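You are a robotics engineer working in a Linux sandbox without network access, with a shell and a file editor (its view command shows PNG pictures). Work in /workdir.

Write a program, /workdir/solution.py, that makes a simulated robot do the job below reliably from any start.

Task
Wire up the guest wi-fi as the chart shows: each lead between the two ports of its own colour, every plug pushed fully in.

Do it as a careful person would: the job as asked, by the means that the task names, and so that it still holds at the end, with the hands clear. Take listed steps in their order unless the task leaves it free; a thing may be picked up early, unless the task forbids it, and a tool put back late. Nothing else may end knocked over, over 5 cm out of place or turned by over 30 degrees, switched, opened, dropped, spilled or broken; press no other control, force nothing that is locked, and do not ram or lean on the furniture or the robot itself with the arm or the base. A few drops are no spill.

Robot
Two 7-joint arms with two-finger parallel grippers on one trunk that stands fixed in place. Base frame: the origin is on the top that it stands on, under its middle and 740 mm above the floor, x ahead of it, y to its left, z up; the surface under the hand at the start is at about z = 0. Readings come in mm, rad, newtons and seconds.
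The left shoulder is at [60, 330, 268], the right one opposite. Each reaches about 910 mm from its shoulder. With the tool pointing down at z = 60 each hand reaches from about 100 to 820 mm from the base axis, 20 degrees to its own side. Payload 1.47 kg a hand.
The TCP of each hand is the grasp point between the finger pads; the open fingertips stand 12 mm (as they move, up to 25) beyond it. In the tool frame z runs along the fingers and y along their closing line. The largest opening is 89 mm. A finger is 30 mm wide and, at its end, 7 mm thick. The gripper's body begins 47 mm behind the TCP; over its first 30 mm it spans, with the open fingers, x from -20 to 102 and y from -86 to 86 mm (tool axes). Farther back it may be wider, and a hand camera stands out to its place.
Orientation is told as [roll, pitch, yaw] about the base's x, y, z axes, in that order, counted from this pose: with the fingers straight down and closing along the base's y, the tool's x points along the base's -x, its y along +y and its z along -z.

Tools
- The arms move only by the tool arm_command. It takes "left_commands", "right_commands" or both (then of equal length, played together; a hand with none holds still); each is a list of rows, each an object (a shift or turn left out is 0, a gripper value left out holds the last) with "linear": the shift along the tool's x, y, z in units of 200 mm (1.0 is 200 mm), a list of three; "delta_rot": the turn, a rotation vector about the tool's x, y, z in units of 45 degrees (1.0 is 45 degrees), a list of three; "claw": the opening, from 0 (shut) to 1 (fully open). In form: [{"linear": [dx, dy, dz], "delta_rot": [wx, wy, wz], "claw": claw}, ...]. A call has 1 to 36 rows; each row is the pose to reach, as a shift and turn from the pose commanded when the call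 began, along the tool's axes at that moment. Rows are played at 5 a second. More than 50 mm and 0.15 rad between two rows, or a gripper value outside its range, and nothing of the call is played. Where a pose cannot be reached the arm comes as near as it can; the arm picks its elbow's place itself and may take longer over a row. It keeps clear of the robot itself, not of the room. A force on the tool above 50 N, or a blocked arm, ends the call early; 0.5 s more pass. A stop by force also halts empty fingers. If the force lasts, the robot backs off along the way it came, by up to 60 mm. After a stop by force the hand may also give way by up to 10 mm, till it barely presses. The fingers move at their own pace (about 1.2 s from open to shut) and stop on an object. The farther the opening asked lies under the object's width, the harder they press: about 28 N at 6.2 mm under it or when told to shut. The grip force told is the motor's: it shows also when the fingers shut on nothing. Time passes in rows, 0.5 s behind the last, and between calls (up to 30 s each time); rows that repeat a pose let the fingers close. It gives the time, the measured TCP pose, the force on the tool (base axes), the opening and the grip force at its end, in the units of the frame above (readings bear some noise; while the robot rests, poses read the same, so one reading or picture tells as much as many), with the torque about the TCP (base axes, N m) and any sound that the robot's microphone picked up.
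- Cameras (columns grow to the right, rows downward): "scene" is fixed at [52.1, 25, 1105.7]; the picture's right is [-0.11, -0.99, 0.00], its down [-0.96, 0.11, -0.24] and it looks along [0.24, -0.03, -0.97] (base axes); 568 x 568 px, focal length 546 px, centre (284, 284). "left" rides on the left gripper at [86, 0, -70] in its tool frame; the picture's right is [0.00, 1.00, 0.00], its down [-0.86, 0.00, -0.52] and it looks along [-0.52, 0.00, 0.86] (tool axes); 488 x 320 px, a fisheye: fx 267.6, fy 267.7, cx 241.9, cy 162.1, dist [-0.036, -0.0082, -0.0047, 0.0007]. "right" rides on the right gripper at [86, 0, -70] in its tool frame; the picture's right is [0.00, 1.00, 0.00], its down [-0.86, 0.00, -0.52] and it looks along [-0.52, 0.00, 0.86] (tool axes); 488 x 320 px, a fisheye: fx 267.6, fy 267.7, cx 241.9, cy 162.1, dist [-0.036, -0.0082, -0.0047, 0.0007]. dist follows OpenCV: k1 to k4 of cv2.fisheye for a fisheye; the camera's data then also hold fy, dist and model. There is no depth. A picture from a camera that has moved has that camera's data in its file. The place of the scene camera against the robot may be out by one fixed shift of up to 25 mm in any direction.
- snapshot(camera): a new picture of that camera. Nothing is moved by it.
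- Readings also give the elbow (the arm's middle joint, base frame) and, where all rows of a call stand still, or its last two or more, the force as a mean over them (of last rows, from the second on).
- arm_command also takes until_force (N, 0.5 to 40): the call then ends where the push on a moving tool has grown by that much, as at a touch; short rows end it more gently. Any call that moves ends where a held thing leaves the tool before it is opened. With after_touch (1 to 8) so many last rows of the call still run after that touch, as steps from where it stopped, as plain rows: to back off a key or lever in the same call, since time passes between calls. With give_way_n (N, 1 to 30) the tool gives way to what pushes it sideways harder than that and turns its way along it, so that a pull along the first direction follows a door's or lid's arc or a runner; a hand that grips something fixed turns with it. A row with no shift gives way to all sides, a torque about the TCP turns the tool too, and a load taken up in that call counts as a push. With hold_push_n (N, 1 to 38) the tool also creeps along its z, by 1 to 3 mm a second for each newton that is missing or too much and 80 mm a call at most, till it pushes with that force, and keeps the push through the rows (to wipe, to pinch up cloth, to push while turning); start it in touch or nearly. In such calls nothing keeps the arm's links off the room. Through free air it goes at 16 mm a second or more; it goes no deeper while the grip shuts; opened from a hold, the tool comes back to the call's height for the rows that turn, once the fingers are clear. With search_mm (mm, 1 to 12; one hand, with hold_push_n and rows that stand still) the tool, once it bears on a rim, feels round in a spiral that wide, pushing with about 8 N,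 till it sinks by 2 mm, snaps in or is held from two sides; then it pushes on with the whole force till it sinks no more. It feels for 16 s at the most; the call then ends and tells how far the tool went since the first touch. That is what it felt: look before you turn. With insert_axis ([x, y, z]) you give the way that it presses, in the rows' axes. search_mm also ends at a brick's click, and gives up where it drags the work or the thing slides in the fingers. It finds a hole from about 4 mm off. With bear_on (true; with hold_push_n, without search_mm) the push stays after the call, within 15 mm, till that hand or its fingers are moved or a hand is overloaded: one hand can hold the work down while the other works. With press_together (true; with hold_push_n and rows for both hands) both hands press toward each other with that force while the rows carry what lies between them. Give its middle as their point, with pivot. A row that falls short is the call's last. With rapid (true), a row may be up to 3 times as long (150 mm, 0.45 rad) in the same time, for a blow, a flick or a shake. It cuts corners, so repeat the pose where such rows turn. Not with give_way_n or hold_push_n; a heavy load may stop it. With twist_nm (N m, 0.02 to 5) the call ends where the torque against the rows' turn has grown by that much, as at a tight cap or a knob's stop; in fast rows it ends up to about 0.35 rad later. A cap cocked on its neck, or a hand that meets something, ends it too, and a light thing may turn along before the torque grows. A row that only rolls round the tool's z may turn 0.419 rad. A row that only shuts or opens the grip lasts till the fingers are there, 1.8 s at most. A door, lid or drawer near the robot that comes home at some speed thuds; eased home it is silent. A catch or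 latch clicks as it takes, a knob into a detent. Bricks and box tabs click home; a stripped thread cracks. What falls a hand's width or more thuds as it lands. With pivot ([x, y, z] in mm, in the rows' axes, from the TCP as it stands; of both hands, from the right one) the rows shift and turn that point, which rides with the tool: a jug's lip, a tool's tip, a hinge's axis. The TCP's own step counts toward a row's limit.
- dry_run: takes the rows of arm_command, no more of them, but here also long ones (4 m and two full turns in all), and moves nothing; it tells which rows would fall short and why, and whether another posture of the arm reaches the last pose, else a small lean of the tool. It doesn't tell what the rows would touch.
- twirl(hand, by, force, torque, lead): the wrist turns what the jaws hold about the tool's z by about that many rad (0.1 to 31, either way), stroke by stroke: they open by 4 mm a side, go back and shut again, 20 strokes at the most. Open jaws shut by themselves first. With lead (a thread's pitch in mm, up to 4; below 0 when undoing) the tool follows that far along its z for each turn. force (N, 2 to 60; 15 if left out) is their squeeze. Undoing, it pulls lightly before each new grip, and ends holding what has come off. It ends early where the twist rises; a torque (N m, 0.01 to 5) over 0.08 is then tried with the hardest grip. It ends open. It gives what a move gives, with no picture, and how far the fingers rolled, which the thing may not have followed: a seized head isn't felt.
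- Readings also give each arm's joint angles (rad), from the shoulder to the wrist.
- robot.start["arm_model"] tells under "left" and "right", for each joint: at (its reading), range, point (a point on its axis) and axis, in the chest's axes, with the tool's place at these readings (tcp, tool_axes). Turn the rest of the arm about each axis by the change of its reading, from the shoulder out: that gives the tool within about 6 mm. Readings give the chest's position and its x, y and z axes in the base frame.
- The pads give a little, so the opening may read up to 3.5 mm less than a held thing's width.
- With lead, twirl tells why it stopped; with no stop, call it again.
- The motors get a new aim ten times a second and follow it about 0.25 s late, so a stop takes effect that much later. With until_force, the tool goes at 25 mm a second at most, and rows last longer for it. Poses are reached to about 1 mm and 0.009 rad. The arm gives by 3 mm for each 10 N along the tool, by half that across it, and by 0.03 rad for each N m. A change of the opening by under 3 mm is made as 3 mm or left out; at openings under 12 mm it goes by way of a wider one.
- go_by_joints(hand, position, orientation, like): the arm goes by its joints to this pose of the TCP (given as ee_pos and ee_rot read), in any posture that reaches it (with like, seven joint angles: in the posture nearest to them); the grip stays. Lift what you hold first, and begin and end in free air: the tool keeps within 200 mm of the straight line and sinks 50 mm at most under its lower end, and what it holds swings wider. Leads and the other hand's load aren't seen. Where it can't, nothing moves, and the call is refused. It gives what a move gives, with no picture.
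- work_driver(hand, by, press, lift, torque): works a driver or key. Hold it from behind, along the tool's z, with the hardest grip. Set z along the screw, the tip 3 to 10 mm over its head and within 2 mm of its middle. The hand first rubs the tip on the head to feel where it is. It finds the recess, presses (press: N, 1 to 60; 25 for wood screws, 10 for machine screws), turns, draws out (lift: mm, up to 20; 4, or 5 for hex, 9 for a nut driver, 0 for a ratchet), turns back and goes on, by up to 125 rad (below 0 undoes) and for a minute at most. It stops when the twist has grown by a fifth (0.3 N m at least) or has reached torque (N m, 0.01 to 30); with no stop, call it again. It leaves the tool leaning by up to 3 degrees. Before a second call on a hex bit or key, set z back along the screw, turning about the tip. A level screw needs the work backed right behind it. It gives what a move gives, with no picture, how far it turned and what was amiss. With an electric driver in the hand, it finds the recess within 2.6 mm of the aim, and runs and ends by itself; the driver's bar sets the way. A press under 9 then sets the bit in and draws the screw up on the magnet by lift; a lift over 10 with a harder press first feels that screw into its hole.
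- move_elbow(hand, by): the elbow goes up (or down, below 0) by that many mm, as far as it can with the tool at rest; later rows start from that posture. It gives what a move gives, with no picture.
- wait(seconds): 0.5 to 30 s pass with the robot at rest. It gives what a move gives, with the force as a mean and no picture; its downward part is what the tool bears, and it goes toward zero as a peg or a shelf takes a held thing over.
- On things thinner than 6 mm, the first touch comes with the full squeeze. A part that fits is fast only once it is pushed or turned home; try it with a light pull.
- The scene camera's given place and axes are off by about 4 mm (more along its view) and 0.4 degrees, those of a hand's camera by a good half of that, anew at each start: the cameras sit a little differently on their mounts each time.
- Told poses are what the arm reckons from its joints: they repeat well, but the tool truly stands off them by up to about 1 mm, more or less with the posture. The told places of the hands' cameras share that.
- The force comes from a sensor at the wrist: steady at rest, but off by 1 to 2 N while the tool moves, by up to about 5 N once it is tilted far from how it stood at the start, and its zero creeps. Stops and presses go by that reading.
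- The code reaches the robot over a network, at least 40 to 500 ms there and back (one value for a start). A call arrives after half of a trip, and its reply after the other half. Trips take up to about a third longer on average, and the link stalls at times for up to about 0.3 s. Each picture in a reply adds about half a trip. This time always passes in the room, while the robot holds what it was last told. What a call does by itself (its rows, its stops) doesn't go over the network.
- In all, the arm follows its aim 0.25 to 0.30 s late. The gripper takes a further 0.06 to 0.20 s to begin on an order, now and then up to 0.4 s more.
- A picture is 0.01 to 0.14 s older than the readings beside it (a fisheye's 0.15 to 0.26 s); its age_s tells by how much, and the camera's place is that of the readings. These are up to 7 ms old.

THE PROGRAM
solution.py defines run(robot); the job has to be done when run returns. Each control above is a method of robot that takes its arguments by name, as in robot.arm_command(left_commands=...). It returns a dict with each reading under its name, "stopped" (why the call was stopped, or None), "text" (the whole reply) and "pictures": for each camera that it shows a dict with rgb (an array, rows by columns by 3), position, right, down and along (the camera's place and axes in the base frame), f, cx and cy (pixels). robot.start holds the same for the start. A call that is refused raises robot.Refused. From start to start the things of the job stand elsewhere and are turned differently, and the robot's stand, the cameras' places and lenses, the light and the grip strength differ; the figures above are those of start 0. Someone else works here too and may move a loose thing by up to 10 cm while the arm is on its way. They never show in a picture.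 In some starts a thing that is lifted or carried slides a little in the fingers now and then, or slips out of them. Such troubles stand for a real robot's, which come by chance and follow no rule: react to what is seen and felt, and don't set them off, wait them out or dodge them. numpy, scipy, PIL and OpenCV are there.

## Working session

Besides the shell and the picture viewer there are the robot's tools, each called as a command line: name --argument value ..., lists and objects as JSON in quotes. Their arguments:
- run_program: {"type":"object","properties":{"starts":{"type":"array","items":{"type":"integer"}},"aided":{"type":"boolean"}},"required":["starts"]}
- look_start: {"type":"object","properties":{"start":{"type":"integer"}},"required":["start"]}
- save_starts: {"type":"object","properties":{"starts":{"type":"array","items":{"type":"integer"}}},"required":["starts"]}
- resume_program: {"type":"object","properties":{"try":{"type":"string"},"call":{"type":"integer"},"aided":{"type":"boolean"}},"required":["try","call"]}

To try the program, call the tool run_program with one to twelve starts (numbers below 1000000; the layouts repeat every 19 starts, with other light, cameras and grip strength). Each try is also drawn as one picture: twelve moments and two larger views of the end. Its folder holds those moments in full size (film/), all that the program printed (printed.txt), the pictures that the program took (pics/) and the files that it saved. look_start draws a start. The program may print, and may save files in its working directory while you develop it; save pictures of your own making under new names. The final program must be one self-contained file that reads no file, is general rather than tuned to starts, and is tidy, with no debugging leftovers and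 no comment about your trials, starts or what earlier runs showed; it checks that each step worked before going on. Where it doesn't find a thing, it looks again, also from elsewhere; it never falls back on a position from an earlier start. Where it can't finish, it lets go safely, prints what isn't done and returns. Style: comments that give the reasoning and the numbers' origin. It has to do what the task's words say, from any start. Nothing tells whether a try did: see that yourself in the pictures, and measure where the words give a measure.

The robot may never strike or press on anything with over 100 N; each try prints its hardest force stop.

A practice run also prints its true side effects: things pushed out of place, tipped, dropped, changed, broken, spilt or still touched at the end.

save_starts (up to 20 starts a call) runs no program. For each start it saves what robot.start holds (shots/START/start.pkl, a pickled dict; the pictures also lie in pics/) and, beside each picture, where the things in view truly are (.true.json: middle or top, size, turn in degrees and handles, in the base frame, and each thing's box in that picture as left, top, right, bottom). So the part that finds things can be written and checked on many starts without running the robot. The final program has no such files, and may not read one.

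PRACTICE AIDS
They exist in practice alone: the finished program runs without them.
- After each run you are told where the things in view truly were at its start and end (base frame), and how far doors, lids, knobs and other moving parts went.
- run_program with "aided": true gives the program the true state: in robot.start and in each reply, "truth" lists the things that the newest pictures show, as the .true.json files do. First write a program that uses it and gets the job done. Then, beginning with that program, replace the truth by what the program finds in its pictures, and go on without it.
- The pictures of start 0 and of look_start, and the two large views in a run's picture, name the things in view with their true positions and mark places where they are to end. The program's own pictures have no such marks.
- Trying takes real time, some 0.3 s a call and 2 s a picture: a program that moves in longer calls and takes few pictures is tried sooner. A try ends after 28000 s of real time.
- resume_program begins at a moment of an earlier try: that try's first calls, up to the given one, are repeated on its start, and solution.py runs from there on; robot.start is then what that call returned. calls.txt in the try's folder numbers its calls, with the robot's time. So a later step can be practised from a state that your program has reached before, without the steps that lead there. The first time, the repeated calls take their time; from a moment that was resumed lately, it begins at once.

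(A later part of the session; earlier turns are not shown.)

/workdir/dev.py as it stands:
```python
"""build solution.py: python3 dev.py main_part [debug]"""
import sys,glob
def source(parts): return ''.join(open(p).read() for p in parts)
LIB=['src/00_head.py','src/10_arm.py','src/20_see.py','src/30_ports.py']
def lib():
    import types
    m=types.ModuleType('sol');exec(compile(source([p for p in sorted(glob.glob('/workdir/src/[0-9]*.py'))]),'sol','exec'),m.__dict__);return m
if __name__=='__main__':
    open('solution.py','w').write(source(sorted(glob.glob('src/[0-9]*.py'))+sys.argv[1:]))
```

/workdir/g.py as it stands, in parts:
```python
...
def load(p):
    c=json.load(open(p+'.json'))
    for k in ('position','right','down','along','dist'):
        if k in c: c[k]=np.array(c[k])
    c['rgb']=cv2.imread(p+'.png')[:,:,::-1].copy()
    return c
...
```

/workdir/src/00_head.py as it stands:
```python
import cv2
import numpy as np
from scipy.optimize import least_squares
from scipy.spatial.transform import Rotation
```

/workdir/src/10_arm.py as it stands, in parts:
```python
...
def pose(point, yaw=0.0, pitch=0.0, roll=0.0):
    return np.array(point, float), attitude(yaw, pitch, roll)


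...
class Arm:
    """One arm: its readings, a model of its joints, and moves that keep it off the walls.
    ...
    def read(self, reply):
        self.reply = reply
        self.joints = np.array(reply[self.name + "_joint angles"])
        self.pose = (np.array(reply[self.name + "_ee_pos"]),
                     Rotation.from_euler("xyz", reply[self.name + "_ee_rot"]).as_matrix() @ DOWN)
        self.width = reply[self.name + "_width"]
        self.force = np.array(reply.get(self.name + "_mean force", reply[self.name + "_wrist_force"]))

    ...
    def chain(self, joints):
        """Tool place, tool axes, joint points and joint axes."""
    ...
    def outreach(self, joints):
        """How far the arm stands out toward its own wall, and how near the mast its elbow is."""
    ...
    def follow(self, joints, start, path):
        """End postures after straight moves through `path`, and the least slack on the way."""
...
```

run_program --starts '[0,2,3,4,9,13,14,17]' --aided true

```text
start 0: the program ran to its end; ended at 79 s after 70 calls; force stops 0; side effects: none; picture: runs/008_start0/film.png
truly, at the start (base frame, mm): green lead middle [206.0, 345.0, 3.0]; green plug middle [282.0, 431.0, 7.0], turned -73.0 degrees; green plug middle [318.0, 316.0, 7.0], turned -73.0 degrees; yellow lead middle [198.0, 171.0, 3.0]; yellow plug middle [281.0, 251.0, 7.0], turned -77.0 degrees; yellow plug middle [307.0, 133.0, 7.0], turned -77.0 degrees; blue lead middle [249.0, -83.0, 4.0]; blue plug middle [355.0, -17.0, 7.0], turned -92.0 degrees; blue plug middle [349.0, -157.0, 7.0], turned -92.0 degrees; red lead middle [238.0, -118.0, 3.0]; red plug middle [361.0, -55.0, 6.0], turned -97.0 degrees; red plug middle [333.0, -211.0, 6.0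], turned -98.0 degrees; white lead middle [257.0, -410.0, 3.0]; white plug middle [364.0, -357.0, 5.0], turned -96.0 degrees; white plug middle [350.0, -486.0, 5.0], turned -96.0 degrees
truly, at the end (base frame, mm): green lead middle [206.0, 345.0, 3.0]; green plug middle [282.0, 431.0, 7.0], turned -73.0 degrees; green plug middle [318.0, 316.0, 7.0], turned -73.0 degrees; yellow lead middle [198.0, 171.0, 3.0]; yellow plug middle [281.0, 251.0, 7.0], turned -77.0 degrees; yellow plug middle [307.0, 133.0, 7.0], turned -77.0 degrees; blue lead middle [249.0, -83.0, 4.0]; blue plug middle [355.0, -17.0, 7.0], turned -92.0 degrees; blue plug middle [349.0, -157.0, 7.0], turned -92.0 degrees; red lead middle [238.0, -118.0, 3.0]; red plug middle [361.0, -55.0, 6.0], turned -97.0 degrees; red plug middle [333.0, -211.0, 6.0], turned -98.0 degrees; white lead middle [257.0, -410.0, 3.0]; white plug middle [364.0, -357.0, 5.0], turned -96.0 degrees; white plug middle [350.0, -486.0, 5.0], turned -96.0 degrees
5.25 414.0 -0.0
10 [415.69  -5.89  47.93] [  0.73 236.05   0.62] [3, 2, 4, 4, 5, 5, 3, 4, 2, 5] ['usb-a', 'usb-c']
[ 0.5  -1.32  0.45] [-2.75 -7.05 -2.79]
[-1.44 -1.41 -0.04] [ 0.45 -1.16 -5.15]

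start 2: the program ran to its end; ended at 91 s after 71 calls; force stops 0; side effects: none; picture: runs/008_start2/film.png
truly, at the start (base frame, mm): green lead middle [204.0, 529.0, 3.0]; green plug middle [319.0, 524.0, 7.0], turned -124.0 degrees; green plug middle [252.0, 424.0, 7.0], turned -124.0 degrees; yellow lead middle [224.0, 332.0, 3.0]; yellow plug middle [340.0, 330.0, 7.0], turned -122.0 degrees; yellow plug middle [276.0, 229.0, 7.0], turned -122.0 degrees; blue lead middle [203.0, 105.0, 3.0]; blue plug middle [292.0, 184.0, 7.0], turned -81.0 degrees; blue plug middle [319.0, 64.0, 7.0], turned -79.0 degrees; red lead middle [195.0, -36.0, 3.0]; red plug middle [330.0, -15.0, 6.0], turned -117.0 degrees; red plug middle [254.0, -156.0, 6.0], turned -117.0 degrees; white lead middle [145.0, -138.0, 4.0]; white plug middle [258.0, -97.0, 5.0], turned -102.0 degrees; white plug middle [230.0, -224.0, 5.0], turned -103.0 degrees
truly, at the end (base frame, mm): green lead middle [204.0, 529.0, 3.0]; green plug middle [319.0, 524.0, 7.0], turned -124.0 degrees; green plug middle [252.0, 424.0, 7.0], turned -124.0 degrees; yellow lead middle [224.0, 332.0, 3.0]; yellow plug middle [340.0, 330.0, 7.0], turned -122.0 degrees; yellow plug middle [276.0, 229.0, 7.0], turned -122.0 degrees; blue lead middle [203.0, 105.0, 3.0]; blue plug middle [292.0, 184.0, 7.0], turned -81.0 degrees; blue plug middle [319.0, 64.0, 7.0], turned -79.0 degrees; red lead middle [195.0, -36.0, 3.0]; red plug middle [330.0, -15.0, 6.0], turned -117.0 degrees; red plug middle [254.0, -156.0, 6.0], turned -117.0 degrees; white lead middle [145.0, -138.0, 4.0]; white plug middle [258.0, -97.0, 5.0], turned -102.0 degrees; white plug middle [230.0, -224.0, 5.0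], turned -103.0 degrees
101.74459839342262 412.93378885798415 0.004833150646233723
10 [415.94  93.65  47.86] [  0.37 236.05   0.28] [3, 2, 3, 3, 5, 4, 4, 5, 3, 6] ['usb-a', 'usb-c']
[1.33 2.14 5.67] [ 0.2  -1.62  0.21]
[ 0.2  -0.79  2.13] [-1.99  3.28  0.78]
  # 71 arm_command 90.3 ['the right forearm leant on something, up to 109 N', 'hardest press of base, trunk or arm so far: 81 N', 'stops so far: 1', 'stopped in row 1 (right hand): the arm was blocked (forearm on something outside); the commanded pose is now the measured one']
TROUBLE the right arm did not get to its place [ 216.36 -220.85   95.  ]
TROUBLE the right arm has no room for this move [ 330. -290.  190.]

start 3: the program ran to its end; ended at 84 s after 67 calls; force stops 0; side effects: none; picture: runs/008_start3/film.png
truly, at the start (base frame, mm): green lead middle [128.0, 126.0, 3.0]; green plug middle [222.0, 191.0, 7.0], turned -86.0 degrees; green plug middle [230.0, 72.0, 7.0], turned -86.0 degrees; yellow lead middle [260.0, 44.0, 4.0]; yellow plug middle [373.0, 42.0, 7.0], turned -120.0 degrees; yellow plug middle [313.0, -62.0, 7.0], turned -120.0 degrees; blue lead middle [240.0, -73.0, 3.0]; blue plug middle [353.0, -19.0, 7.0], turned -98.0 degrees; blue plug middle [332.0, -157.0, 7.0], turned -98.0 degrees; red lead middle [253.0, -283.0, 3.0]; red plug middle [357.0, -196.0, 6.0], turned -86.0 degrees; red plug middle [367.0, -356.0, 6.0], turned -86.0 degrees; white lead middle [215.0, -516.0, 3.0]; white plug middle [301.0, -433.0, 5.0], turned -79.0 degrees; white plug middle [327.0, -560.0, 5.0], turned -79.0 degrees
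truly, at the end (base frame, mm): green lead middle [128.0, 126.0, 3.0]; green plug middle [222.0, 191.0, 7.0], turned -86.0 degrees; green plug middle [230.0, 72.0, 7.0], turned -86.0 degrees; yellow lead middle [260.0, 44.0, 4.0]; yellow plug middle [373.0, 42.0, 7.0], turned -120.0 degrees; yellow plug middle [313.0, -62.0, 7.0], turned -120.0 degrees; blue lead middle [240.0, -73.0, 3.0]; blue plug middle [353.0, -19.0, 7.0], turned -98.0 degrees; blue plug middle [332.0, -157.0, 7.0], turned -98.0 degrees; red lead middle [253.0, -283.0, 3.0]; red plug middle [357.0, -196.0, 6.0], turned -86.0 degrees; red plug middle [367.0, -356.0, 6.0], turned -86.0 degrees; white lead middle [215.0, -516.0, 3.0]; white plug middle [301.0, -433.0, 5.0], turned -79.0 degrees; white plug middle [327.0, -560.0, 5.0], turned -79.0 degrees
-102.0 414.0 -0.0
10 [ 414.37 -106.09   49.03] [  0.67 235.96   0.59] [4, 3, 5, 4, 3, 5, 3, 3, 2, 3] ['usb-a', 'usb-c']
[ 0.62 -0.44 -1.47] [-0.15 -0.12 -3.76]
[2.75 0.03 3.62] [-0.07  2.64 -0.38]
  # 44 arm_command 50.2 ['the left forearm leant on something, up to 73 N', 'hardest press of base, trunk or arm so far: 53 N', 'stops so far: 1', 'stopped in row 1 (left hand): the arm was blocked (forearm on something outside); the commanded pose is now the measured one']
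TROUBLE the left arm did not get to its place [208.03 190.02  95.  ]
  # 45 go_by_joints 56.9 ['hardest press of base, trunk or arm so far: 53 N', 'stops so far: 1']
  # 46 arm_command 57.9 ['hardest press of base, trunk or arm so far: 53 N', 'stops so far: 1']
  # 47 arm_command 59.8 ['hardest press of base, trunk or arm so far: 53 N', 'stops so far: 1']
  # 49 arm_command 62.9 ['hardest press of base, trunk or arm so far: 53 N', 'stops so far: 1']
  # 51 arm_command 64.6 ['hardest press of base, trunk or arm so far: 53 N', 'stops so far: 1']
  # 53 arm_command 66.2 ['hardest press of base, trunk or arm so far: 53 N', 'stops so far: 1']
  # 55 arm_command 67.7 ['hardest press of base, trunk or arm so far: 53 N', 'stops so far: 1']
  # 57 arm_command 69.0 ['hardest press of base, trunk or arm so far: 53 N', 'stops so far: 1']
  # 59 arm_command 71.0 ['hardest press of base, trunk or arm so far: 53 N', 'stops so far: 1']
  # 61 arm_command 72.2 ['hardest press of base, trunk or arm so far: 53 N', 'stops so far: 1']
  # 62 go_by_joints 78.5 ['hardest press of base, trunk or arm so far: 53 N', 'stops so far: 1']
  # 63 arm_command 79.7 ['hardest press of base, trunk or arm so far: 53 N', 'stops so far: 1']
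  # 65 arm_command 81.4 ['hardest press of base, trunk or arm so far: 53 N', 'stops so far: 1']
  # 67 arm_command 84.1 ['hardest press of base, trunk or arm so far: 53 N', 'stops so far: 1']

start 4: the program ran to its end; ended at 67 s after 68 calls; force stops 0; side effects: none; picture: runs/008_start4/film.png
truly, at the start (base frame, mm): green lead middle [258.0, 230.0, 3.0]; green plug middle [340.0, 310.0, 7.0], turned -77.0 degrees; green plug middle [368.0, 194.0, 7.0], turned -77.0 degrees; yellow lead middle [192.0, 193.0, 4.0]; yellow plug middle [288.0, 257.0, 7.0], turned -88.0 degrees; yellow plug middle [293.0, 137.0, 7.0], turned -87.0 degrees; blue lead middle [253.0, 74.0, 7.0]; blue plug middle [365.0, 136.0, 7.0], turned -97.0 degrees; blue plug middle [348.0, -3.0, 7.0], turned -97.0 degrees; red lead middle [154.0, -57.0, 3.0]; red plug middle [270.0, 13.0, 6.0], turned -95.0 degrees; red plug middle [255.0, -147.0, 6.0], turned -95.0 degrees; white lead middle [253.0, -303.0, 3.0]; white plug middle [373.0, -310.0, 5.0], turned -126.0 degrees; white plug middle [297.0, -415.0, 5.0], turned -126.0 degrees
truly, at the end (base frame, mm): green lead middle [258.0, 230.0, 3.0]; green plug middle [340.0, 310.0, 7.0], turned -77.0 degrees; green plug middle [368.0, 194.0, 7.0], turned -77.0 degrees; yellow lead middle [192.0, 193.0, 4.0]; yellow plug middle [288.0, 257.0, 7.0], turned -88.0 degrees; yellow plug middle [293.0, 137.0, 7.0], turned -87.0 degrees; blue lead middle [253.0, 74.0, 7.0]; blue plug middle [365.0, 136.0, 7.0], turned -97.0 degrees; blue plug middle [348.0, -3.0, 7.0], turned -97.0 degrees; red lead middle [154.0, -57.0, 3.0]; red plug middle [270.0, 13.0, 6.0], turned -95.0 degrees; red plug middle [255.0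, -147.0, 6.0], turned -95.0 degrees; white lead middle [253.0, -303.0, 3.0]; white plug middle [373.0, -310.0, 5.0], turned -126.0 degrees; white plug middle [297.0, -415.0, 5.0], turned -126.0 degrees
-49.738746610482735 415.38069272083567 0.012084003929214415
9 [415.58 -49.3   47.36] [  0.44 208.66   0.55] [3, 6, 4, 3, 5, 3, 4, 2, 5] ['usb-c']
[-1.52  1.18  2.47] [ 0.73 -0.09 -3.99]
[ 0.58 -3.57  4.72] [4.   1.8  1.84]

start 9: the program ran to its end; ended at 93 s after 73 calls; force stops 0; side effects: none; picture: runs/008_start9/film.png
truly, at the start (base frame, mm): green lead middle [221.0, 401.0, 3.0]; green plug middle [325.0, 451.0, 7.0], turned -95.0 degrees; green plug middle [314.0, 332.0, 7.0], turned -95.0 degrees; yellow lead middle [147.0, 58.0, 4.0]; yellow plug middle [222.0, 145.0, 7.0], turned -72.0 degrees; yellow plug middle [260.0, 30.0, 7.0], turned -73.0 degrees; blue lead middle [206.0, 58.0, 3.0]; blue plug middle [321.0, 110.0, 7.0], turned -100.0 degrees; blue plug middle [296.0, -28.0, 7.0], turned -99.0 degrees; red lead middle [236.0, -224.0, 4.0]; red plug middle [305.0, -123.0, 6.0], turned -65.0 degrees; red plug middle [373.0, -268.0, 6.0], turned -65.0 degrees; white lead middle [220.0, -202.0, 3.0]; white plug middle [340.0, -194.0, 5.0], turned -119.0 degrees; white plug middle [277.0, -308.0, 5.0], turned -119.0 degrees
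truly, at the end (base frame, mm): green lead middle [221.0, 401.0, 3.0]; green plug middle [325.0, 451.0, 7.0], turned -95.0 degrees; green plug middle [314.0, 332.0, 7.0], turned -95.0 degrees; yellow lead middle [147.0, 58.0, 4.0]; yellow plug middle [222.0, 145.0, 7.0], turned -72.0 degrees; yellow plug middle [260.0, 30.0, 7.0], turned -73.0 degrees; blue lead middle [206.0, 58.0, 3.0]; blue plug middle [321.0, 110.0, 7.0], turned -100.0 degrees; blue plug middle [296.0, -28.0, 7.0], turned -99.0 degrees; red lead middle [236.0, -224.0, 4.0]; red plug middle [305.0, -123.0, 6.0], turned -65.0 degrees; red plug middle [373.0, -268.0, 6.0], turned -65.0 degrees; white lead middle [220.0, -202.0, 3.0]; white plug middle [340.0, -194.0, 5.0], turned -119.0 degrees; white plug middle [277.0, -308.0, 5.0], turned -119.0 degrees
-0.036675045256458816 411.3284516277486 0.0075391979333647935
10 [412.33  -5.47  49.48] [  1.15 234.95   0.67] [3, 3, 4, 4, 4, 5, 4, 3, 2, 5] ['usb-a', 'usb-c']
[ 1.47  1.08 -2.79] [-1.92 -0.41 -1.87]
[-0.56 -0.63 -0.77] [0.67 1.79 2.11]

start 13: the program ran to its end; ended at 92 s after 68 calls; force stops 0; side effects: none; picture: runs/008_start13/film.png
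truly, at the start (base frame, mm): green lead middle [171.0, 208.0, 4.0]; green plug middle [251.0, 291.0, 7.0], turned -75.0 degrees; green plug middle [281.0, 176.0, 8.0], turned -74.0 degrees; yellow lead middle [255.0, 134.0, 3.0]; yellow plug middle [367.0, 162.0, 7.0], turned -108.0 degrees; yellow plug middle [331.0, 48.0, 7.0], turned -107.0 degrees; blue lead middle [205.0, -60.0, 3.0]; blue plug middle [322.0, -16.0, 7.0], turned -103.0 degrees; blue plug middle [290.0, -152.0, 7.0], turned -103.0 degrees; red lead middle [241.0, -139.0, 4.0]; red plug middle [364.0, -83.0, 6.0], turned -102.0 degrees; red plug middle [330.0, -240.0, 6.0], turned -102.0 degrees; white lead middle [200.0, -557.0, 3.0]; white plug middle [238.0, -443.0, 5.0], turned -51.0 degrees; white plug middle [320.0, -544.0, 5.0], turned -51.0 degrees
truly, at the end (base frame, mm): green lead middle [171.0, 208.0, 4.0]; green plug middle [251.0, 291.0, 7.0], turned -75.0 degrees; green plug middle [281.0, 176.0, 8.0], turned -74.0 degrees; yellow lead middle [255.0, 134.0, 3.0]; yellow plug middle [367.0, 162.0, 7.0], turned -108.0 degrees; yellow plug middle [331.0, 48.0, 7.0], turned -107.0 degrees; blue lead middle [205.0, -60.0, 3.0]; blue plug middle [322.0, -16.0, 7.0], turned -103.0 degrees; blue plug middle [290.0, -152.0, 7.0], turned -103.0 degrees; red lead middle [241.0, -139.0, 4.0]; red plug middle [364.0, -83.0, 6.0], turned -102.0 degrees; red plug middle [330.0, -240.0, 6.0], turned -102.0 degrees; white lead middle [200.0, -557.0, 3.0]; white plug middle [238.0, -443.0, 5.0], turned -51.0 degrees; white plug middle [320.0, -544.0, 5.0], turned -51.0 degrees
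-97.26593280022826 415.8969208320094 -0.004849905878077953
10 [ 415.39 -106.28   47.88] [  0.46 235.79   0.43] [4, 3, 4, 5, 4, 4, 2, 3, 2, 3] ['usb-a', 'usb-c']
[ 1.16 -0.96  0.48] [ 3.13 -0.97 -1.23]
[ 1.51  0.89 -2.61] [0.53 2.69 5.43]
TROUBLE the left arm has no room for this move [237.48 287.38  95.  ]

start 14: the program ran to its end; ended at 96 s after 74 calls; force stops 0; side effects: none; picture: runs/008_start14/film.png
truly, at the start (base frame, mm): green lead middle [217.0, 314.0, 3.0]; green plug middle [272.0, 415.0, 7.0], turned -59.0 degrees; green plug middle [333.0, 312.0, 7.0], turned -59.0 degrees; yellow lead middle [143.0, 74.0, 4.0]; yellow plug middle [227.0, 153.0, 7.0], turned -78.0 degrees; yellow plug middle [253.0, 36.0, 7.0], turned -78.0 degrees; blue lead middle [235.0, 55.0, 3.0]; blue plug middle [359.0, 71.0, 7.0], turned -117.0 degrees; blue plug middle [296.0, -54.0, 7.0], turned -117.0 degrees; red lead middle [185.0, -44.0, 3.0]; red plug middle [319.0, -4.0, 6.0], turned -112.0 degrees; red plug middle [259.0, -152.0, 6.0], turned -112.0 degrees; white lead middle [249.0, -235.0, 3.0]; white plug middle [368.0, -223.0, 5.0], turned -117.0 degrees; white plug middle [309.0, -339.0, 5.0], turned -117.0 degrees
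truly, at the end (base frame, mm): green lead middle [217.0, 314.0, 3.0]; green plug middle [272.0, 415.0, 7.0], turned -59.0 degrees; green plug middle [333.0, 312.0, 7.0], turned -59.0 degrees; yellow lead middle [143.0, 74.0, 4.0]; yellow plug middle [227.0, 153.0, 7.0], turned -78.0 degrees; yellow plug middle [253.0, 36.0, 7.0], turned -78.0 degrees; blue lead middle [235.0, 55.0, 3.0]; blue plug middle [359.0, 71.0, 7.0], turned -117.0 degrees; blue plug middle [296.0, -54.0, 7.0], turned -117.0 degrees; red lead middle [185.0, -44.0, 3.0]; red plug middle [319.0, -4.0, 6.0], turned -112.0 degrees; red plug middle [259.0, -152.0, 6.0], turned -112.0 degrees; white lead middle [249.0, -235.0, 3.0]; white plug middle [368.0, -223.0, 5.0], turned -117.0 degrees; white plug middle [309.0, -339.0, 5.0], turned -117.0 degrees
2.2709061847239695 409.1738623759267 -0.0109192243352639
10 [415.45  -6.03  47.5 ] [  0.49 235.99   0.26] [4, 2, 4, 5, 3, 5, 3, 5, 4, 2] ['usb-c', 'usb-a']
[-1.59  0.68  1.51] [-0.11  1.51 -3.49]
[0.75 2.51 4.  ] [-7.63  3.13 -0.18]

start 17: the program ran to its end; ended at 91 s after 69 calls; force stops 0; side effects: none; picture: runs/008_start17/film.png
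truly, at the start (base frame, mm): green lead middle [245.0, 166.0, 3.0]; green plug middle [356.0, 194.0, 7.0], turned -107.0 degrees; green plug middle [322.0, 80.0, 7.0], turned -107.0 degrees; yellow lead middle [154.0, -59.0, 3.0]; yellow plug middle [211.0, 41.0, 7.0], turned -61.0 degrees; yellow plug middle [269.0, -65.0, 7.0], turned -61.0 degrees; blue lead middle [242.0, -8.0, 3.0]; blue plug middle [365.0, 11.0, 7.0], turned -115.0 degrees; blue plug middle [305.0, -116.0, 7.0], turned -115.0 degrees; red lead middle [252.0, -288.0, 3.0]; red plug middle [350.0, -195.0, 6.0], turned -83.0 degrees; red plug middle [370.0, -354.0, 6.0], turned -83.0 degrees; white lead middle [129.0, -493.0, 3.0]; white plug middle [175.0, -382.0, 5.0], turned -55.0 degrees; white plug middle [250.0, -488.0, 5.0], turned -55.0 degrees
truly, at the end (base frame, mm): green lead middle [245.0, 166.0, 3.0]; green plug middle [356.0, 194.0, 7.0], turned -107.0 degrees; green plug middle [322.0, 80.0, 7.0], turned -107.0 degrees; yellow lead middle [154.0, -59.0, 3.0]; yellow plug middle [211.0, 41.0, 7.0], turned -61.0 degrees; yellow plug middle [269.0, -65.0, 7.0], turned -61.0 degrees; blue lead middle [242.0, -8.0, 3.0]; blue plug middle [365.0, 11.0, 7.0], turned -115.0 degrees; blue plug middle [305.0, -116.0, 7.0], turned -115.0 degrees; red lead middle [252.0, -288.0, 3.0]; red plug middle [350.0, -195.0, 6.0], turned -83.0 degrees; red plug middle [370.0, -354.0, 6.0], turned -83.0 degrees; white lead middle [129.0, -493.0, 3.0]; white plug middle [175.0, -382.0, 5.0], turned -55.0 degrees; white plug middle [250.0, -488.0, 5.0], turned -55.0 degrees
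-95.25 413.1699310055065 -0.003055268985632726
10 [ 414.3  -105.83   49.6 ] [  0.92 235.85   0.43] [4, 4, 5, 5, 3, 4, 1, 4, 2, 2] ['usb-a', 'usb-c']
[ 0.66  0.88 -3.72] [-0.95  0.47 -0.02]
[-0.21  0.52 -2.02] [-1.2   0.33  0.2 ]
TROUBLE the right arm has no room for this move [ 163.53 -390.03   95.  ]
```

```bash
cd /workdir; cat > t_a3.py <<'E'
import dev,pickle,numpy as np,types
S=dev.lib()
np.set_printoptions(precision=2,suppress=True,linewidth=170)
for f,h,ks in (('008_start2','right',(69,71)),('008_start3','left',(42,44))):
    L=pickle.load(open(f'runs/{f}/log.pkl','rb'));r=types.SimpleNamespace(start=L[0][2]);a=S.Arm(r,h)
    for k in range(ks[0]-1,ks[1]+1):
        n,kw,o=L[k]
        if n=='snapshot':continue
        a.read(o);pl,tool,pts,ax=a.chain(a.joints[None])
        print(f,k,n,len(kw.get(h+'_commands',[])),a.pose[0],a.joints,'out',np.ravel(a.outreach(a.joints[None])),o[h+'_elbow'])
    print(pts[0]);print(ax[0]);print(o['text'])
E
python3 t_a3.py; ls runs/008_start2/film
```

```text
008_start2 69 arm_command 2 [ 240.8 -149.4  170.1] [ 0.1  -0.89  0.64  2.8   0.53  1.18 -2.35] out [439.2  318.96 484.68] [-144.0, -319.1, 484.9]
008_start2 70 go_by_joints 0 [ 215.7 -220.9  169.7] [ 0.04 -1.22  0.51  2.95  0.49  1.39 -2.77] out [436.91 315.63 411.65] [-200.0, -316.0, 412.2]
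008_start2 71 arm_command 3 [ 219.2 -224.3  170.5] [ 0.41 -1.09  0.17  2.97  0.15  1.26 -2.46] out [531.56 416.5  448.65] [-160.1, -417.1, 449.0]
[[  60.   -329.9   268.  ]
 [  60.   -329.9   268.  ]
 [-178.51 -434.09  402.71]
 [-160.15 -416.5   448.65]
 [ 150.71 -256.18  417.33]
 [ 150.71 -256.18  417.33]
 [ 219.26 -223.93  320.17]]
[[ 0.    0.    1.  ]
 [-0.4   0.92  0.  ]
 [-0.81 -0.36  0.46]
 [-0.47  0.87 -0.15]
 [ 0.86  0.41 -0.3 ]
 [-0.43  0.9  -0.  ]
 [-0.   -0.   -1.  ]]
time_s: 90.3
left_ee_pos: [330.1, 290.1, 190.4]
left_ee_rot: [-0.004, 0.005, 0.0]
left_wrist_force: [0.0, -0.1, 0.1]
left_torque: [0.01, 0.0, 0.01]
left_width: 29.2
left_finger_force: 0.0
left_joint angles: [-0.45, -0.775, 0.538, 2.712, 0.403, 1.166, 2.925]
left_elbow: [-84.1, 231.1, 509.0]
right_ee_pos: [219.2, -224.3, 170.5]
right_ee_rot: [-0.003, 0.002, -0.243]
right_wrist_force: [-0.1, 0.5, 0.0]
right_torque: [-0.07, -0.01, 0.0]
right_width: 28.8
right_finger_force: 0.2
right_joint angles: [0.412, -1.093, 0.168, 2.971, 0.154, 1.264, -2.456]
right_elbow: [-160.1, -417.1, 449.0]
right joints allow a turn about the tool's z of: [4.887, -1.92]
the right forearm leant on something, up to 109 N
chest position: [0.0, 0.1, 268.0]
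chest axes: [[1.0, 0.0, 0.0], [0.0, 1.0, 0.0], [0.0, 0.0, 1.0]]
hardest press of base, trunk or arm so far: 81 N
stops so far: 1
stopped in row 1 (right hand): the arm was blocked (forearm on something outside); the commanded pose is now the measured one
008_start3 42 arm_command 2 [215.9  70.9 170.1] [ 0.7  -0.55  0.33  2.69  0.2   0.98 -2.2 ] out [487.52 387.33 544.44] [-33.9, 387.0, 543.9]
008_start3 43 go_by_joints 0 [207.6 190.4 169.2] [ 0.14 -1.16  0.56  2.92  0.53  1.35 -2.81] out [450.7  337.52 425.37] [-193.0, 337.0, 425.1]
008_start3 44 arm_command 3 [210.4 191.9 170.4] [ 0.41 -1.05  0.32  2.94  0.29  1.24 -2.59] out [518.54 405.28 457.37] [-157.1, 404.9, 457.0]
[[  59.9   330.1   268.1 ]
 [  59.9   330.1   268.1 ]
 [-173.59  430.22  414.2 ]
 [-157.2   405.28  457.37]
 [ 142.9   227.38  417.18]
 [ 142.9   227.38  417.18]
 [ 210.47  192.75  320.15]]
[[ 0.    0.   -1.  ]
 [ 0.39  0.92  0.  ]
 [ 0.8  -0.34 -0.5 ]
 [ 0.52  0.81  0.27]
 [-0.84  0.43  0.32]
 [ 0.45  0.89 -0.  ]
 [ 0.    0.    1.  ]]
time_s: 50.2
left_ee_pos: [210.4, 191.9, 170.4]
left_ee_rot: [-0.003, 0.002, 0.08]
left_wrist_force: [0.1, 0.1, 0.0]
left_torque: [-0.01, 0.02, -0.01]
left_width: 28.8
left_finger_force: 0.0
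left_joint angles: [0.405, -1.049, 0.318, 2.939, 0.293, 1.243, -2.59]
left_elbow: [-157.1, 404.9, 457.0]
right_ee_pos: [329.3, -290.5, 189.1]
right_ee_rot: [0.0, -0.002, -0.002]
right_wrist_force: [0.0, 0.0, -0.1]
right_torque: [-0.01, -0.02, -0.01]
right_width: 88.8
right_finger_force: 0.1
right_joint angles: [0.915, -0.871, -0.681, 2.71, -0.538, 1.225, -2.508]
right_elbow: [-34.9, -507.0, 488.1]
left joints allow a turn about the tool's z of: [1.92, -4.887]
the left forearm leant on something, up to 73 N
chest position: [-0.1, 0.1, 268.1]
chest axes: [[1.0, 0.0, 0.0], [0.0, 1.0, 0.0], [0.0, 0.0, 1.0]]
hardest press of base, trunk or arm so far: 53 N
stops so far: 1
stopped in row 1 (left hand): the arm was blocked (forearm on something outside); the commanded pose is now the measured one
00_0s.png
01_7s.png
02_21s.png
03_27s.png
04_37s.png
05_43s.png
06_54s.png
07_61s.png
08_72s.png
09_79s.png
10_90s.png
11_91s.png
```

View /workdir/runs/008_start2/film.png

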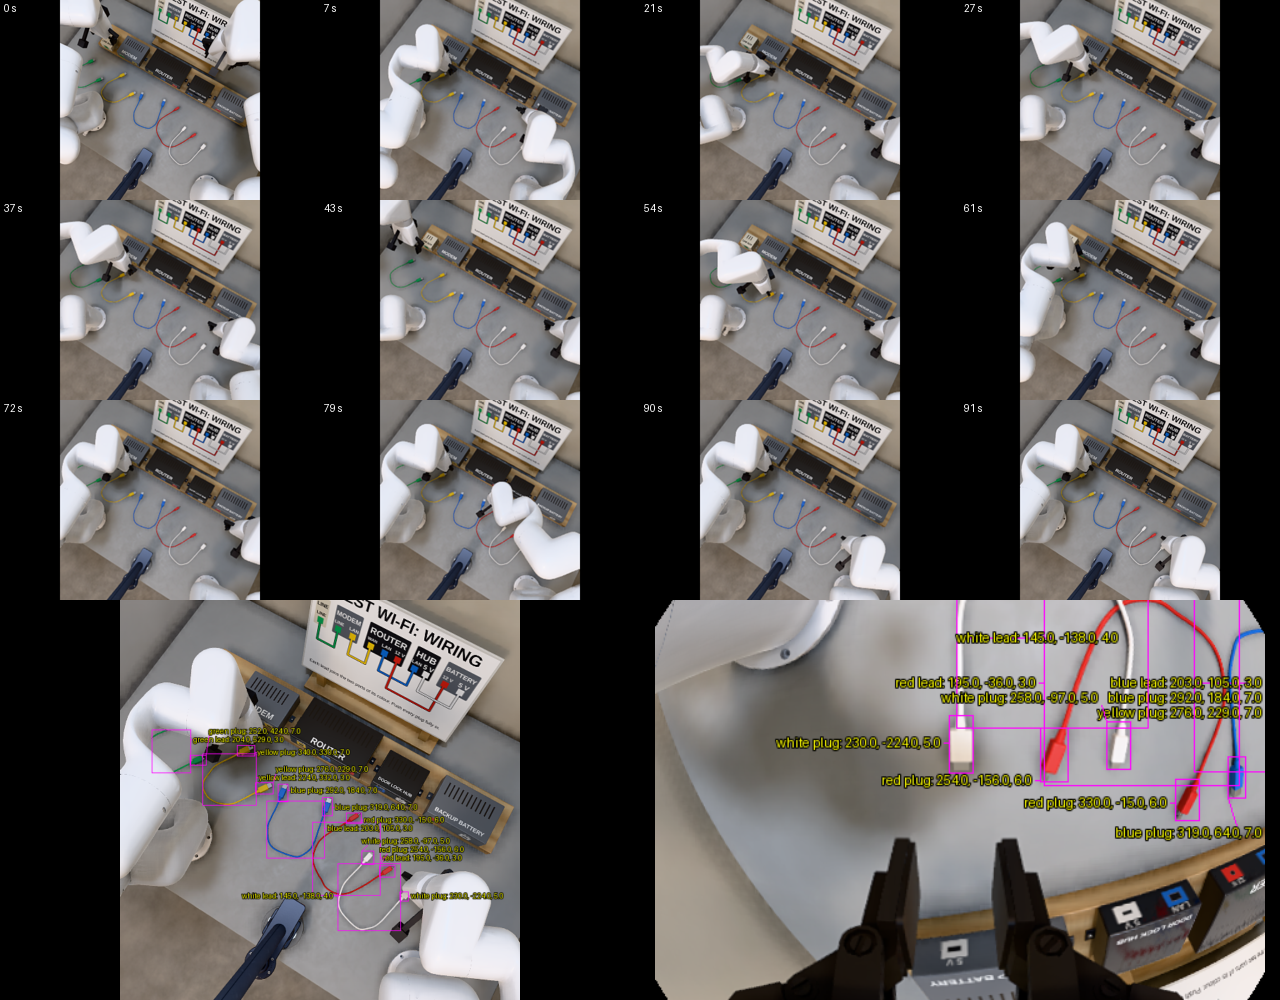

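```bash
cd /workdir; cat > t_a4.py <<'E'
import dev,pickle,numpy as np,types,glob,sys
S=dev.lib()
np.set_printoptions(precision=2,suppress=True,linewidth=190)
rows=[]
for f in sorted(sum([glob.glob(f'runs/{p}/log.pkl') for p in sys.argv[1:]],[])):
    L=pickle.load(open(f,'rb'));r=types.SimpleNamespace(start=L[0][2]);A={h:S.Arm(r,h) for h in('left','right')}
    for k,(n,kw,o) in enumerate(L[1:],1):
        if n=='snapshot':continue
        for h,a in A.items():
            q0,p0=a.joints,a.pose;a.read(o)
            if h+'_commands' in kw and len(kw[h+'_commands'])<15:
                q=a.follow(q0[None],p0,[a.pose])[0][0]
                e=np.abs(q-a.joints).max()
                pts=a.chain(a.joints[None])[2][0]
                rad=np.linalg.norm((a.pose[0]-a.shoulder)[:2])
                rows.append((e,f[5:-8],k,h,a.pose[0].round(),q0,a.joints,rad,np.linalg.norm((pts[5]-a.shoulder)[:2])))
print(len(rows))
for r in sorted(rows,key=lambda r:-r[0])[:14]: print('%.3f'%r[0],*r[1:-2],round(r[-2]),round(r[-1]))
print('nearest')
for r in sorted(rows,key=lambda r:r[-1])[:24]: print('%.3f'%r[0],*r[1:-2],round(r[-2]),round(r[-1]))
E
python3 t_a4.py '007*' '008*'
```

```text
352
0.392 008_start14 15 left [364. 243. 115.] [-0.36 -1.05  0.81  2.97  1.01  0.77  2.56] [-0.06 -0.62  0.63  3.06  0.86  0.26  2.7 ] 317 159
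0.386 008_start2 71 right [ 219. -224.  170.] [ 0.04 -1.22  0.51  2.95  0.49  1.39 -2.77] [ 0.41 -1.09  0.17  2.97  0.15  1.26 -2.46] 191 117
0.277 008_start3 44 left [210. 192. 170.] [ 0.14 -1.16  0.56  2.92  0.53  1.35 -2.81] [ 0.41 -1.05  0.32  2.94  0.29  1.24 -2.59] 204 132
0.077 008_start4 49 left [274. 257.  95.] [ 0.16 -0.89  0.16  2.9   0.14  1.13 -2.9 ] [ 0.24 -0.71  0.13  3.05  0.11  0.8  -2.85] 226 150
0.072 008_start4 21 right [369. -50. 113.] [ 0.27 -0.68 -0.11  2.73 -0.09  1.09 -2.92] [ 0.09 -0.15  0.72  2.63 -0.67  0.38 -1.73] 417 281
0.069 007_start11 39 left [320. 468. 200.] [ 0.8  -0.95 -0.69  2.73 -0.57  1.28 -2.61] [ 0.85 -0.86 -1.03  2.42 -0.67  1.58 -2.92] 294 293
0.068 007_start1 55 right [ 320. -468.  201.] [ 0.8  -0.95 -0.69  2.73 -0.57  1.28 -2.61] [ 0.85 -0.86 -1.02  2.42 -0.67  1.58 -2.92] 294 292
0.067 008_start17 25 right [369. -51. 113.] [ 0.27 -0.68 -0.11  2.73 -0.08  1.09 -2.92] [ 0.08 -0.15  0.73  2.64 -0.65  0.38 -1.75] 416 280
0.066 008_start0 24 right [369. -49. 115.] [ 0.27 -0.67 -0.12  2.73 -0.08  1.09 -2.92] [ 0.1  -0.15  0.71  2.64 -0.64  0.38 -1.75] 418 280
0.066 008_start9 69 right [ 264. -301.   95.] [-0.36 -1.09  0.47  2.92  0.43  1.28 -2.89] [-0.26 -0.9   0.53  3.08  0.51  0.96 -2.86] 206 138
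0.062 008_start13 48 right [ 339. -468.  200.] [ 0.92 -0.87 -0.68  2.71 -0.53  1.23 -2.51] [ 0.92 -0.81 -1.08  2.36 -0.66  1.56 -2.92] 311 310
0.060 008_start3 47 right [ 339. -473.  199.] [ 0.92 -0.87 -0.68  2.71 -0.54  1.23 -2.51] [ 0.92 -0.81 -1.09  2.36 -0.67  1.55 -2.94] 314 311
0.059 008_start13 16 left [391. 239. 114.] [ 0.19 -0.45  0.38  3.    0.03  0.13 -2.8 ] [ 0.14 -0.36  0.16  2.82 -0.01  0.48 -2.83] 343 221
0.056 008_start3 53 right [301. -56.  94.] [ 1.55  0.06 -0.7   2.41  0.06  0.68 -2.2 ] [ 1.58 -0.16 -0.75  2.6  -0.18  0.65 -1.63] 365 289
nearest
0.386 008_start2 71 right [ 219. -224.  170.] [ 0.04 -1.22  0.51  2.95  0.49  1.39 -2.77] [ 0.41 -1.09  0.17  2.97  0.15  1.26 -2.46] 191 117
0.002 007_start1 69 right [ 229. -416.   96.] [-0.02 -1.08 -0.65  3.12 -0.64  1.09  2.93] [-0.02 -1.08 -0.64  3.12 -0.64  1.1   2.94] 189 124
0.277 008_start3 44 left [210. 192. 170.] [ 0.14 -1.16  0.56  2.92  0.53  1.35 -2.81] [ 0.41 -1.05  0.32  2.94  0.29  1.24 -2.59] 204 132
0.001 007_start1 66 right [ 246. -272.   95.] [ 0.8  -1.06 -0.69  3.1  -0.68  1.08 -2.31] [ 0.81 -1.05 -0.68  3.1  -0.67  1.09 -2.3 ] 195 132
0.021 008_start9 71 right [ 264. -302.  169.] [-0.26 -0.9   0.53  3.08  0.51  0.96 -2.86] [-0.29 -1.06  0.4   2.93  0.37  1.26 -2.85] 206 137
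0.066 008_start9 69 right [ 264. -301.   95.] [-0.36 -1.09  0.47  2.92  0.43  1.28 -2.89] [-0.26 -0.9   0.53  3.08  0.51  0.96 -2.86] 206 138
0.003 008_start2 50 left [240. 432.  95.] [ 0.11 -1.14 -0.57  2.91 -0.53  1.34  2.52] [ 0.05 -0.99 -0.74  3.06 -0.71  1.05  2.54] 207 145
0.016 008_start14 54 left [260. 407.  94.] [ 0.38 -0.52 -0.33  2.93 -0.24  0.73 -2.33] [ 0.01 -0.83 -0.5   3.06 -0.46  0.9  -2.65] 215 146
0.005 008_start13 62 right [ 227. -452.   95.] [-0.02 -1.15 -0.56  2.92 -0.52  1.34  2.32] [-0.07 -0.98 -0.74  3.06 -0.7   1.05  2.33] 207 146
0.077 008_start4 49 left [274. 257.  95.] [ 0.16 -0.89  0.16  2.9   0.14  1.13 -2.9 ] [ 0.24 -0.71  0.13  3.05  0.11  0.8  -2.85] 226 150
0.026 008_start0 43 left [267. 248.  96.] [ 0.99 -0.33 -0.3   2.78 -0.16  0.68 -2.08] [ 0.72 -0.77 -0.44  3.04 -0.41  0.86 -2.24] 223 152
0.003 008_start14 30 right [ 364. -240.  116.] [ 0.63 -0.85 -0.44  3.   -0.69  0.57 -2.57] [ 0.51 -0.59 -0.44  3.06 -0.85  0.25 -2.46] 317 157
0.002 008_start9 16 left [366. 240. 115.] [ 0.63 -0.84 -0.44  3.   -0.69  0.56 -2.57] [ 0.51 -0.58 -0.43  3.06 -0.86  0.24 -2.46] 319 158
0.392 008_start14 15 left [364. 243. 115.] [-0.36 -1.05  0.81  2.97  1.01  0.77  2.56] [-0.06 -0.62  0.63  3.06  0.86  0.26  2.7 ] 317 159
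0.003 008_start9 29 right [ 366. -240.  115.] [ 0.63 -0.84 -0.44  3.   -0.68  0.56 -2.57] [ 0.51 -0.57 -0.44  3.05 -0.85  0.24 -2.46] 319 159
0.001 008_start0 30 right [ 370. -238.  115.] [ 0.62 -0.81 -0.42  2.99 -0.65  0.55 -2.59] [ 0.49 -0.55 -0.4   3.05 -0.82  0.22 -2.48] 323 162
0.005 007_start11 16 left [367. 308. 115.] [ 0.61 -0.81 -0.93  3.05 -1.18  0.46 -2.58] [ 0.61 -0.81 -0.93  3.05 -1.18  0.45 -2.57] 308 162
0.008 008_start2 44 left [264. 236. 170.] [ 1.1  -0.91 -0.83  3.   -0.76  1.01 -2.72] [ 1.12 -1.08 -0.63  2.87 -0.57  1.3  -2.74] 224 162
0.003 008_start0 17 left [370. 245. 116.] [ 0.65 -0.84 -0.49  2.99 -0.72  0.57 -2.57] [ 0.53 -0.57 -0.48  3.04 -0.9   0.25 -2.44] 321 162
0.009 008_start14 50 left [213. 150.  95.] [ 0.84 -0.83  0.03  2.88  0.02  1.09 -2.08] [ 0.85 -0.63  0.01  3.01  0.02  0.77 -2.09] 236 162
0.004 008_start2 13 left [368. 311. 114.] [ 1.2  -0.28 -0.77  2.63 -0.43  0.68 -2.06] [ 0.62 -0.81 -0.95  3.05 -1.19  0.46 -2.58] 308 162
0.017 008_start3 27 right [ 368. -312.  114.] [ 1.21 -0.28 -0.78  2.63 -0.42  0.68 -2.07] [ 0.61 -0.79 -0.95  3.05 -1.2   0.43 -2.58] 309 163
0.004 007_start1 31 right [ 370. -308.  116.] [ 0.62 -0.79 -0.94  3.04 -1.17  0.44 -2.57] [ 0.62 -0.79 -0.93  3.04 -1.18  0.44 -2.58] 310 164
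0.008 008_start17 31 right [ 368. -303.  115.] [ 0.68 -1.07 -0.78  2.99 -0.96  0.76 -2.63] [ 0.65 -0.8  -0.94  3.04 -1.21  0.46 -2.52] 310 164
```

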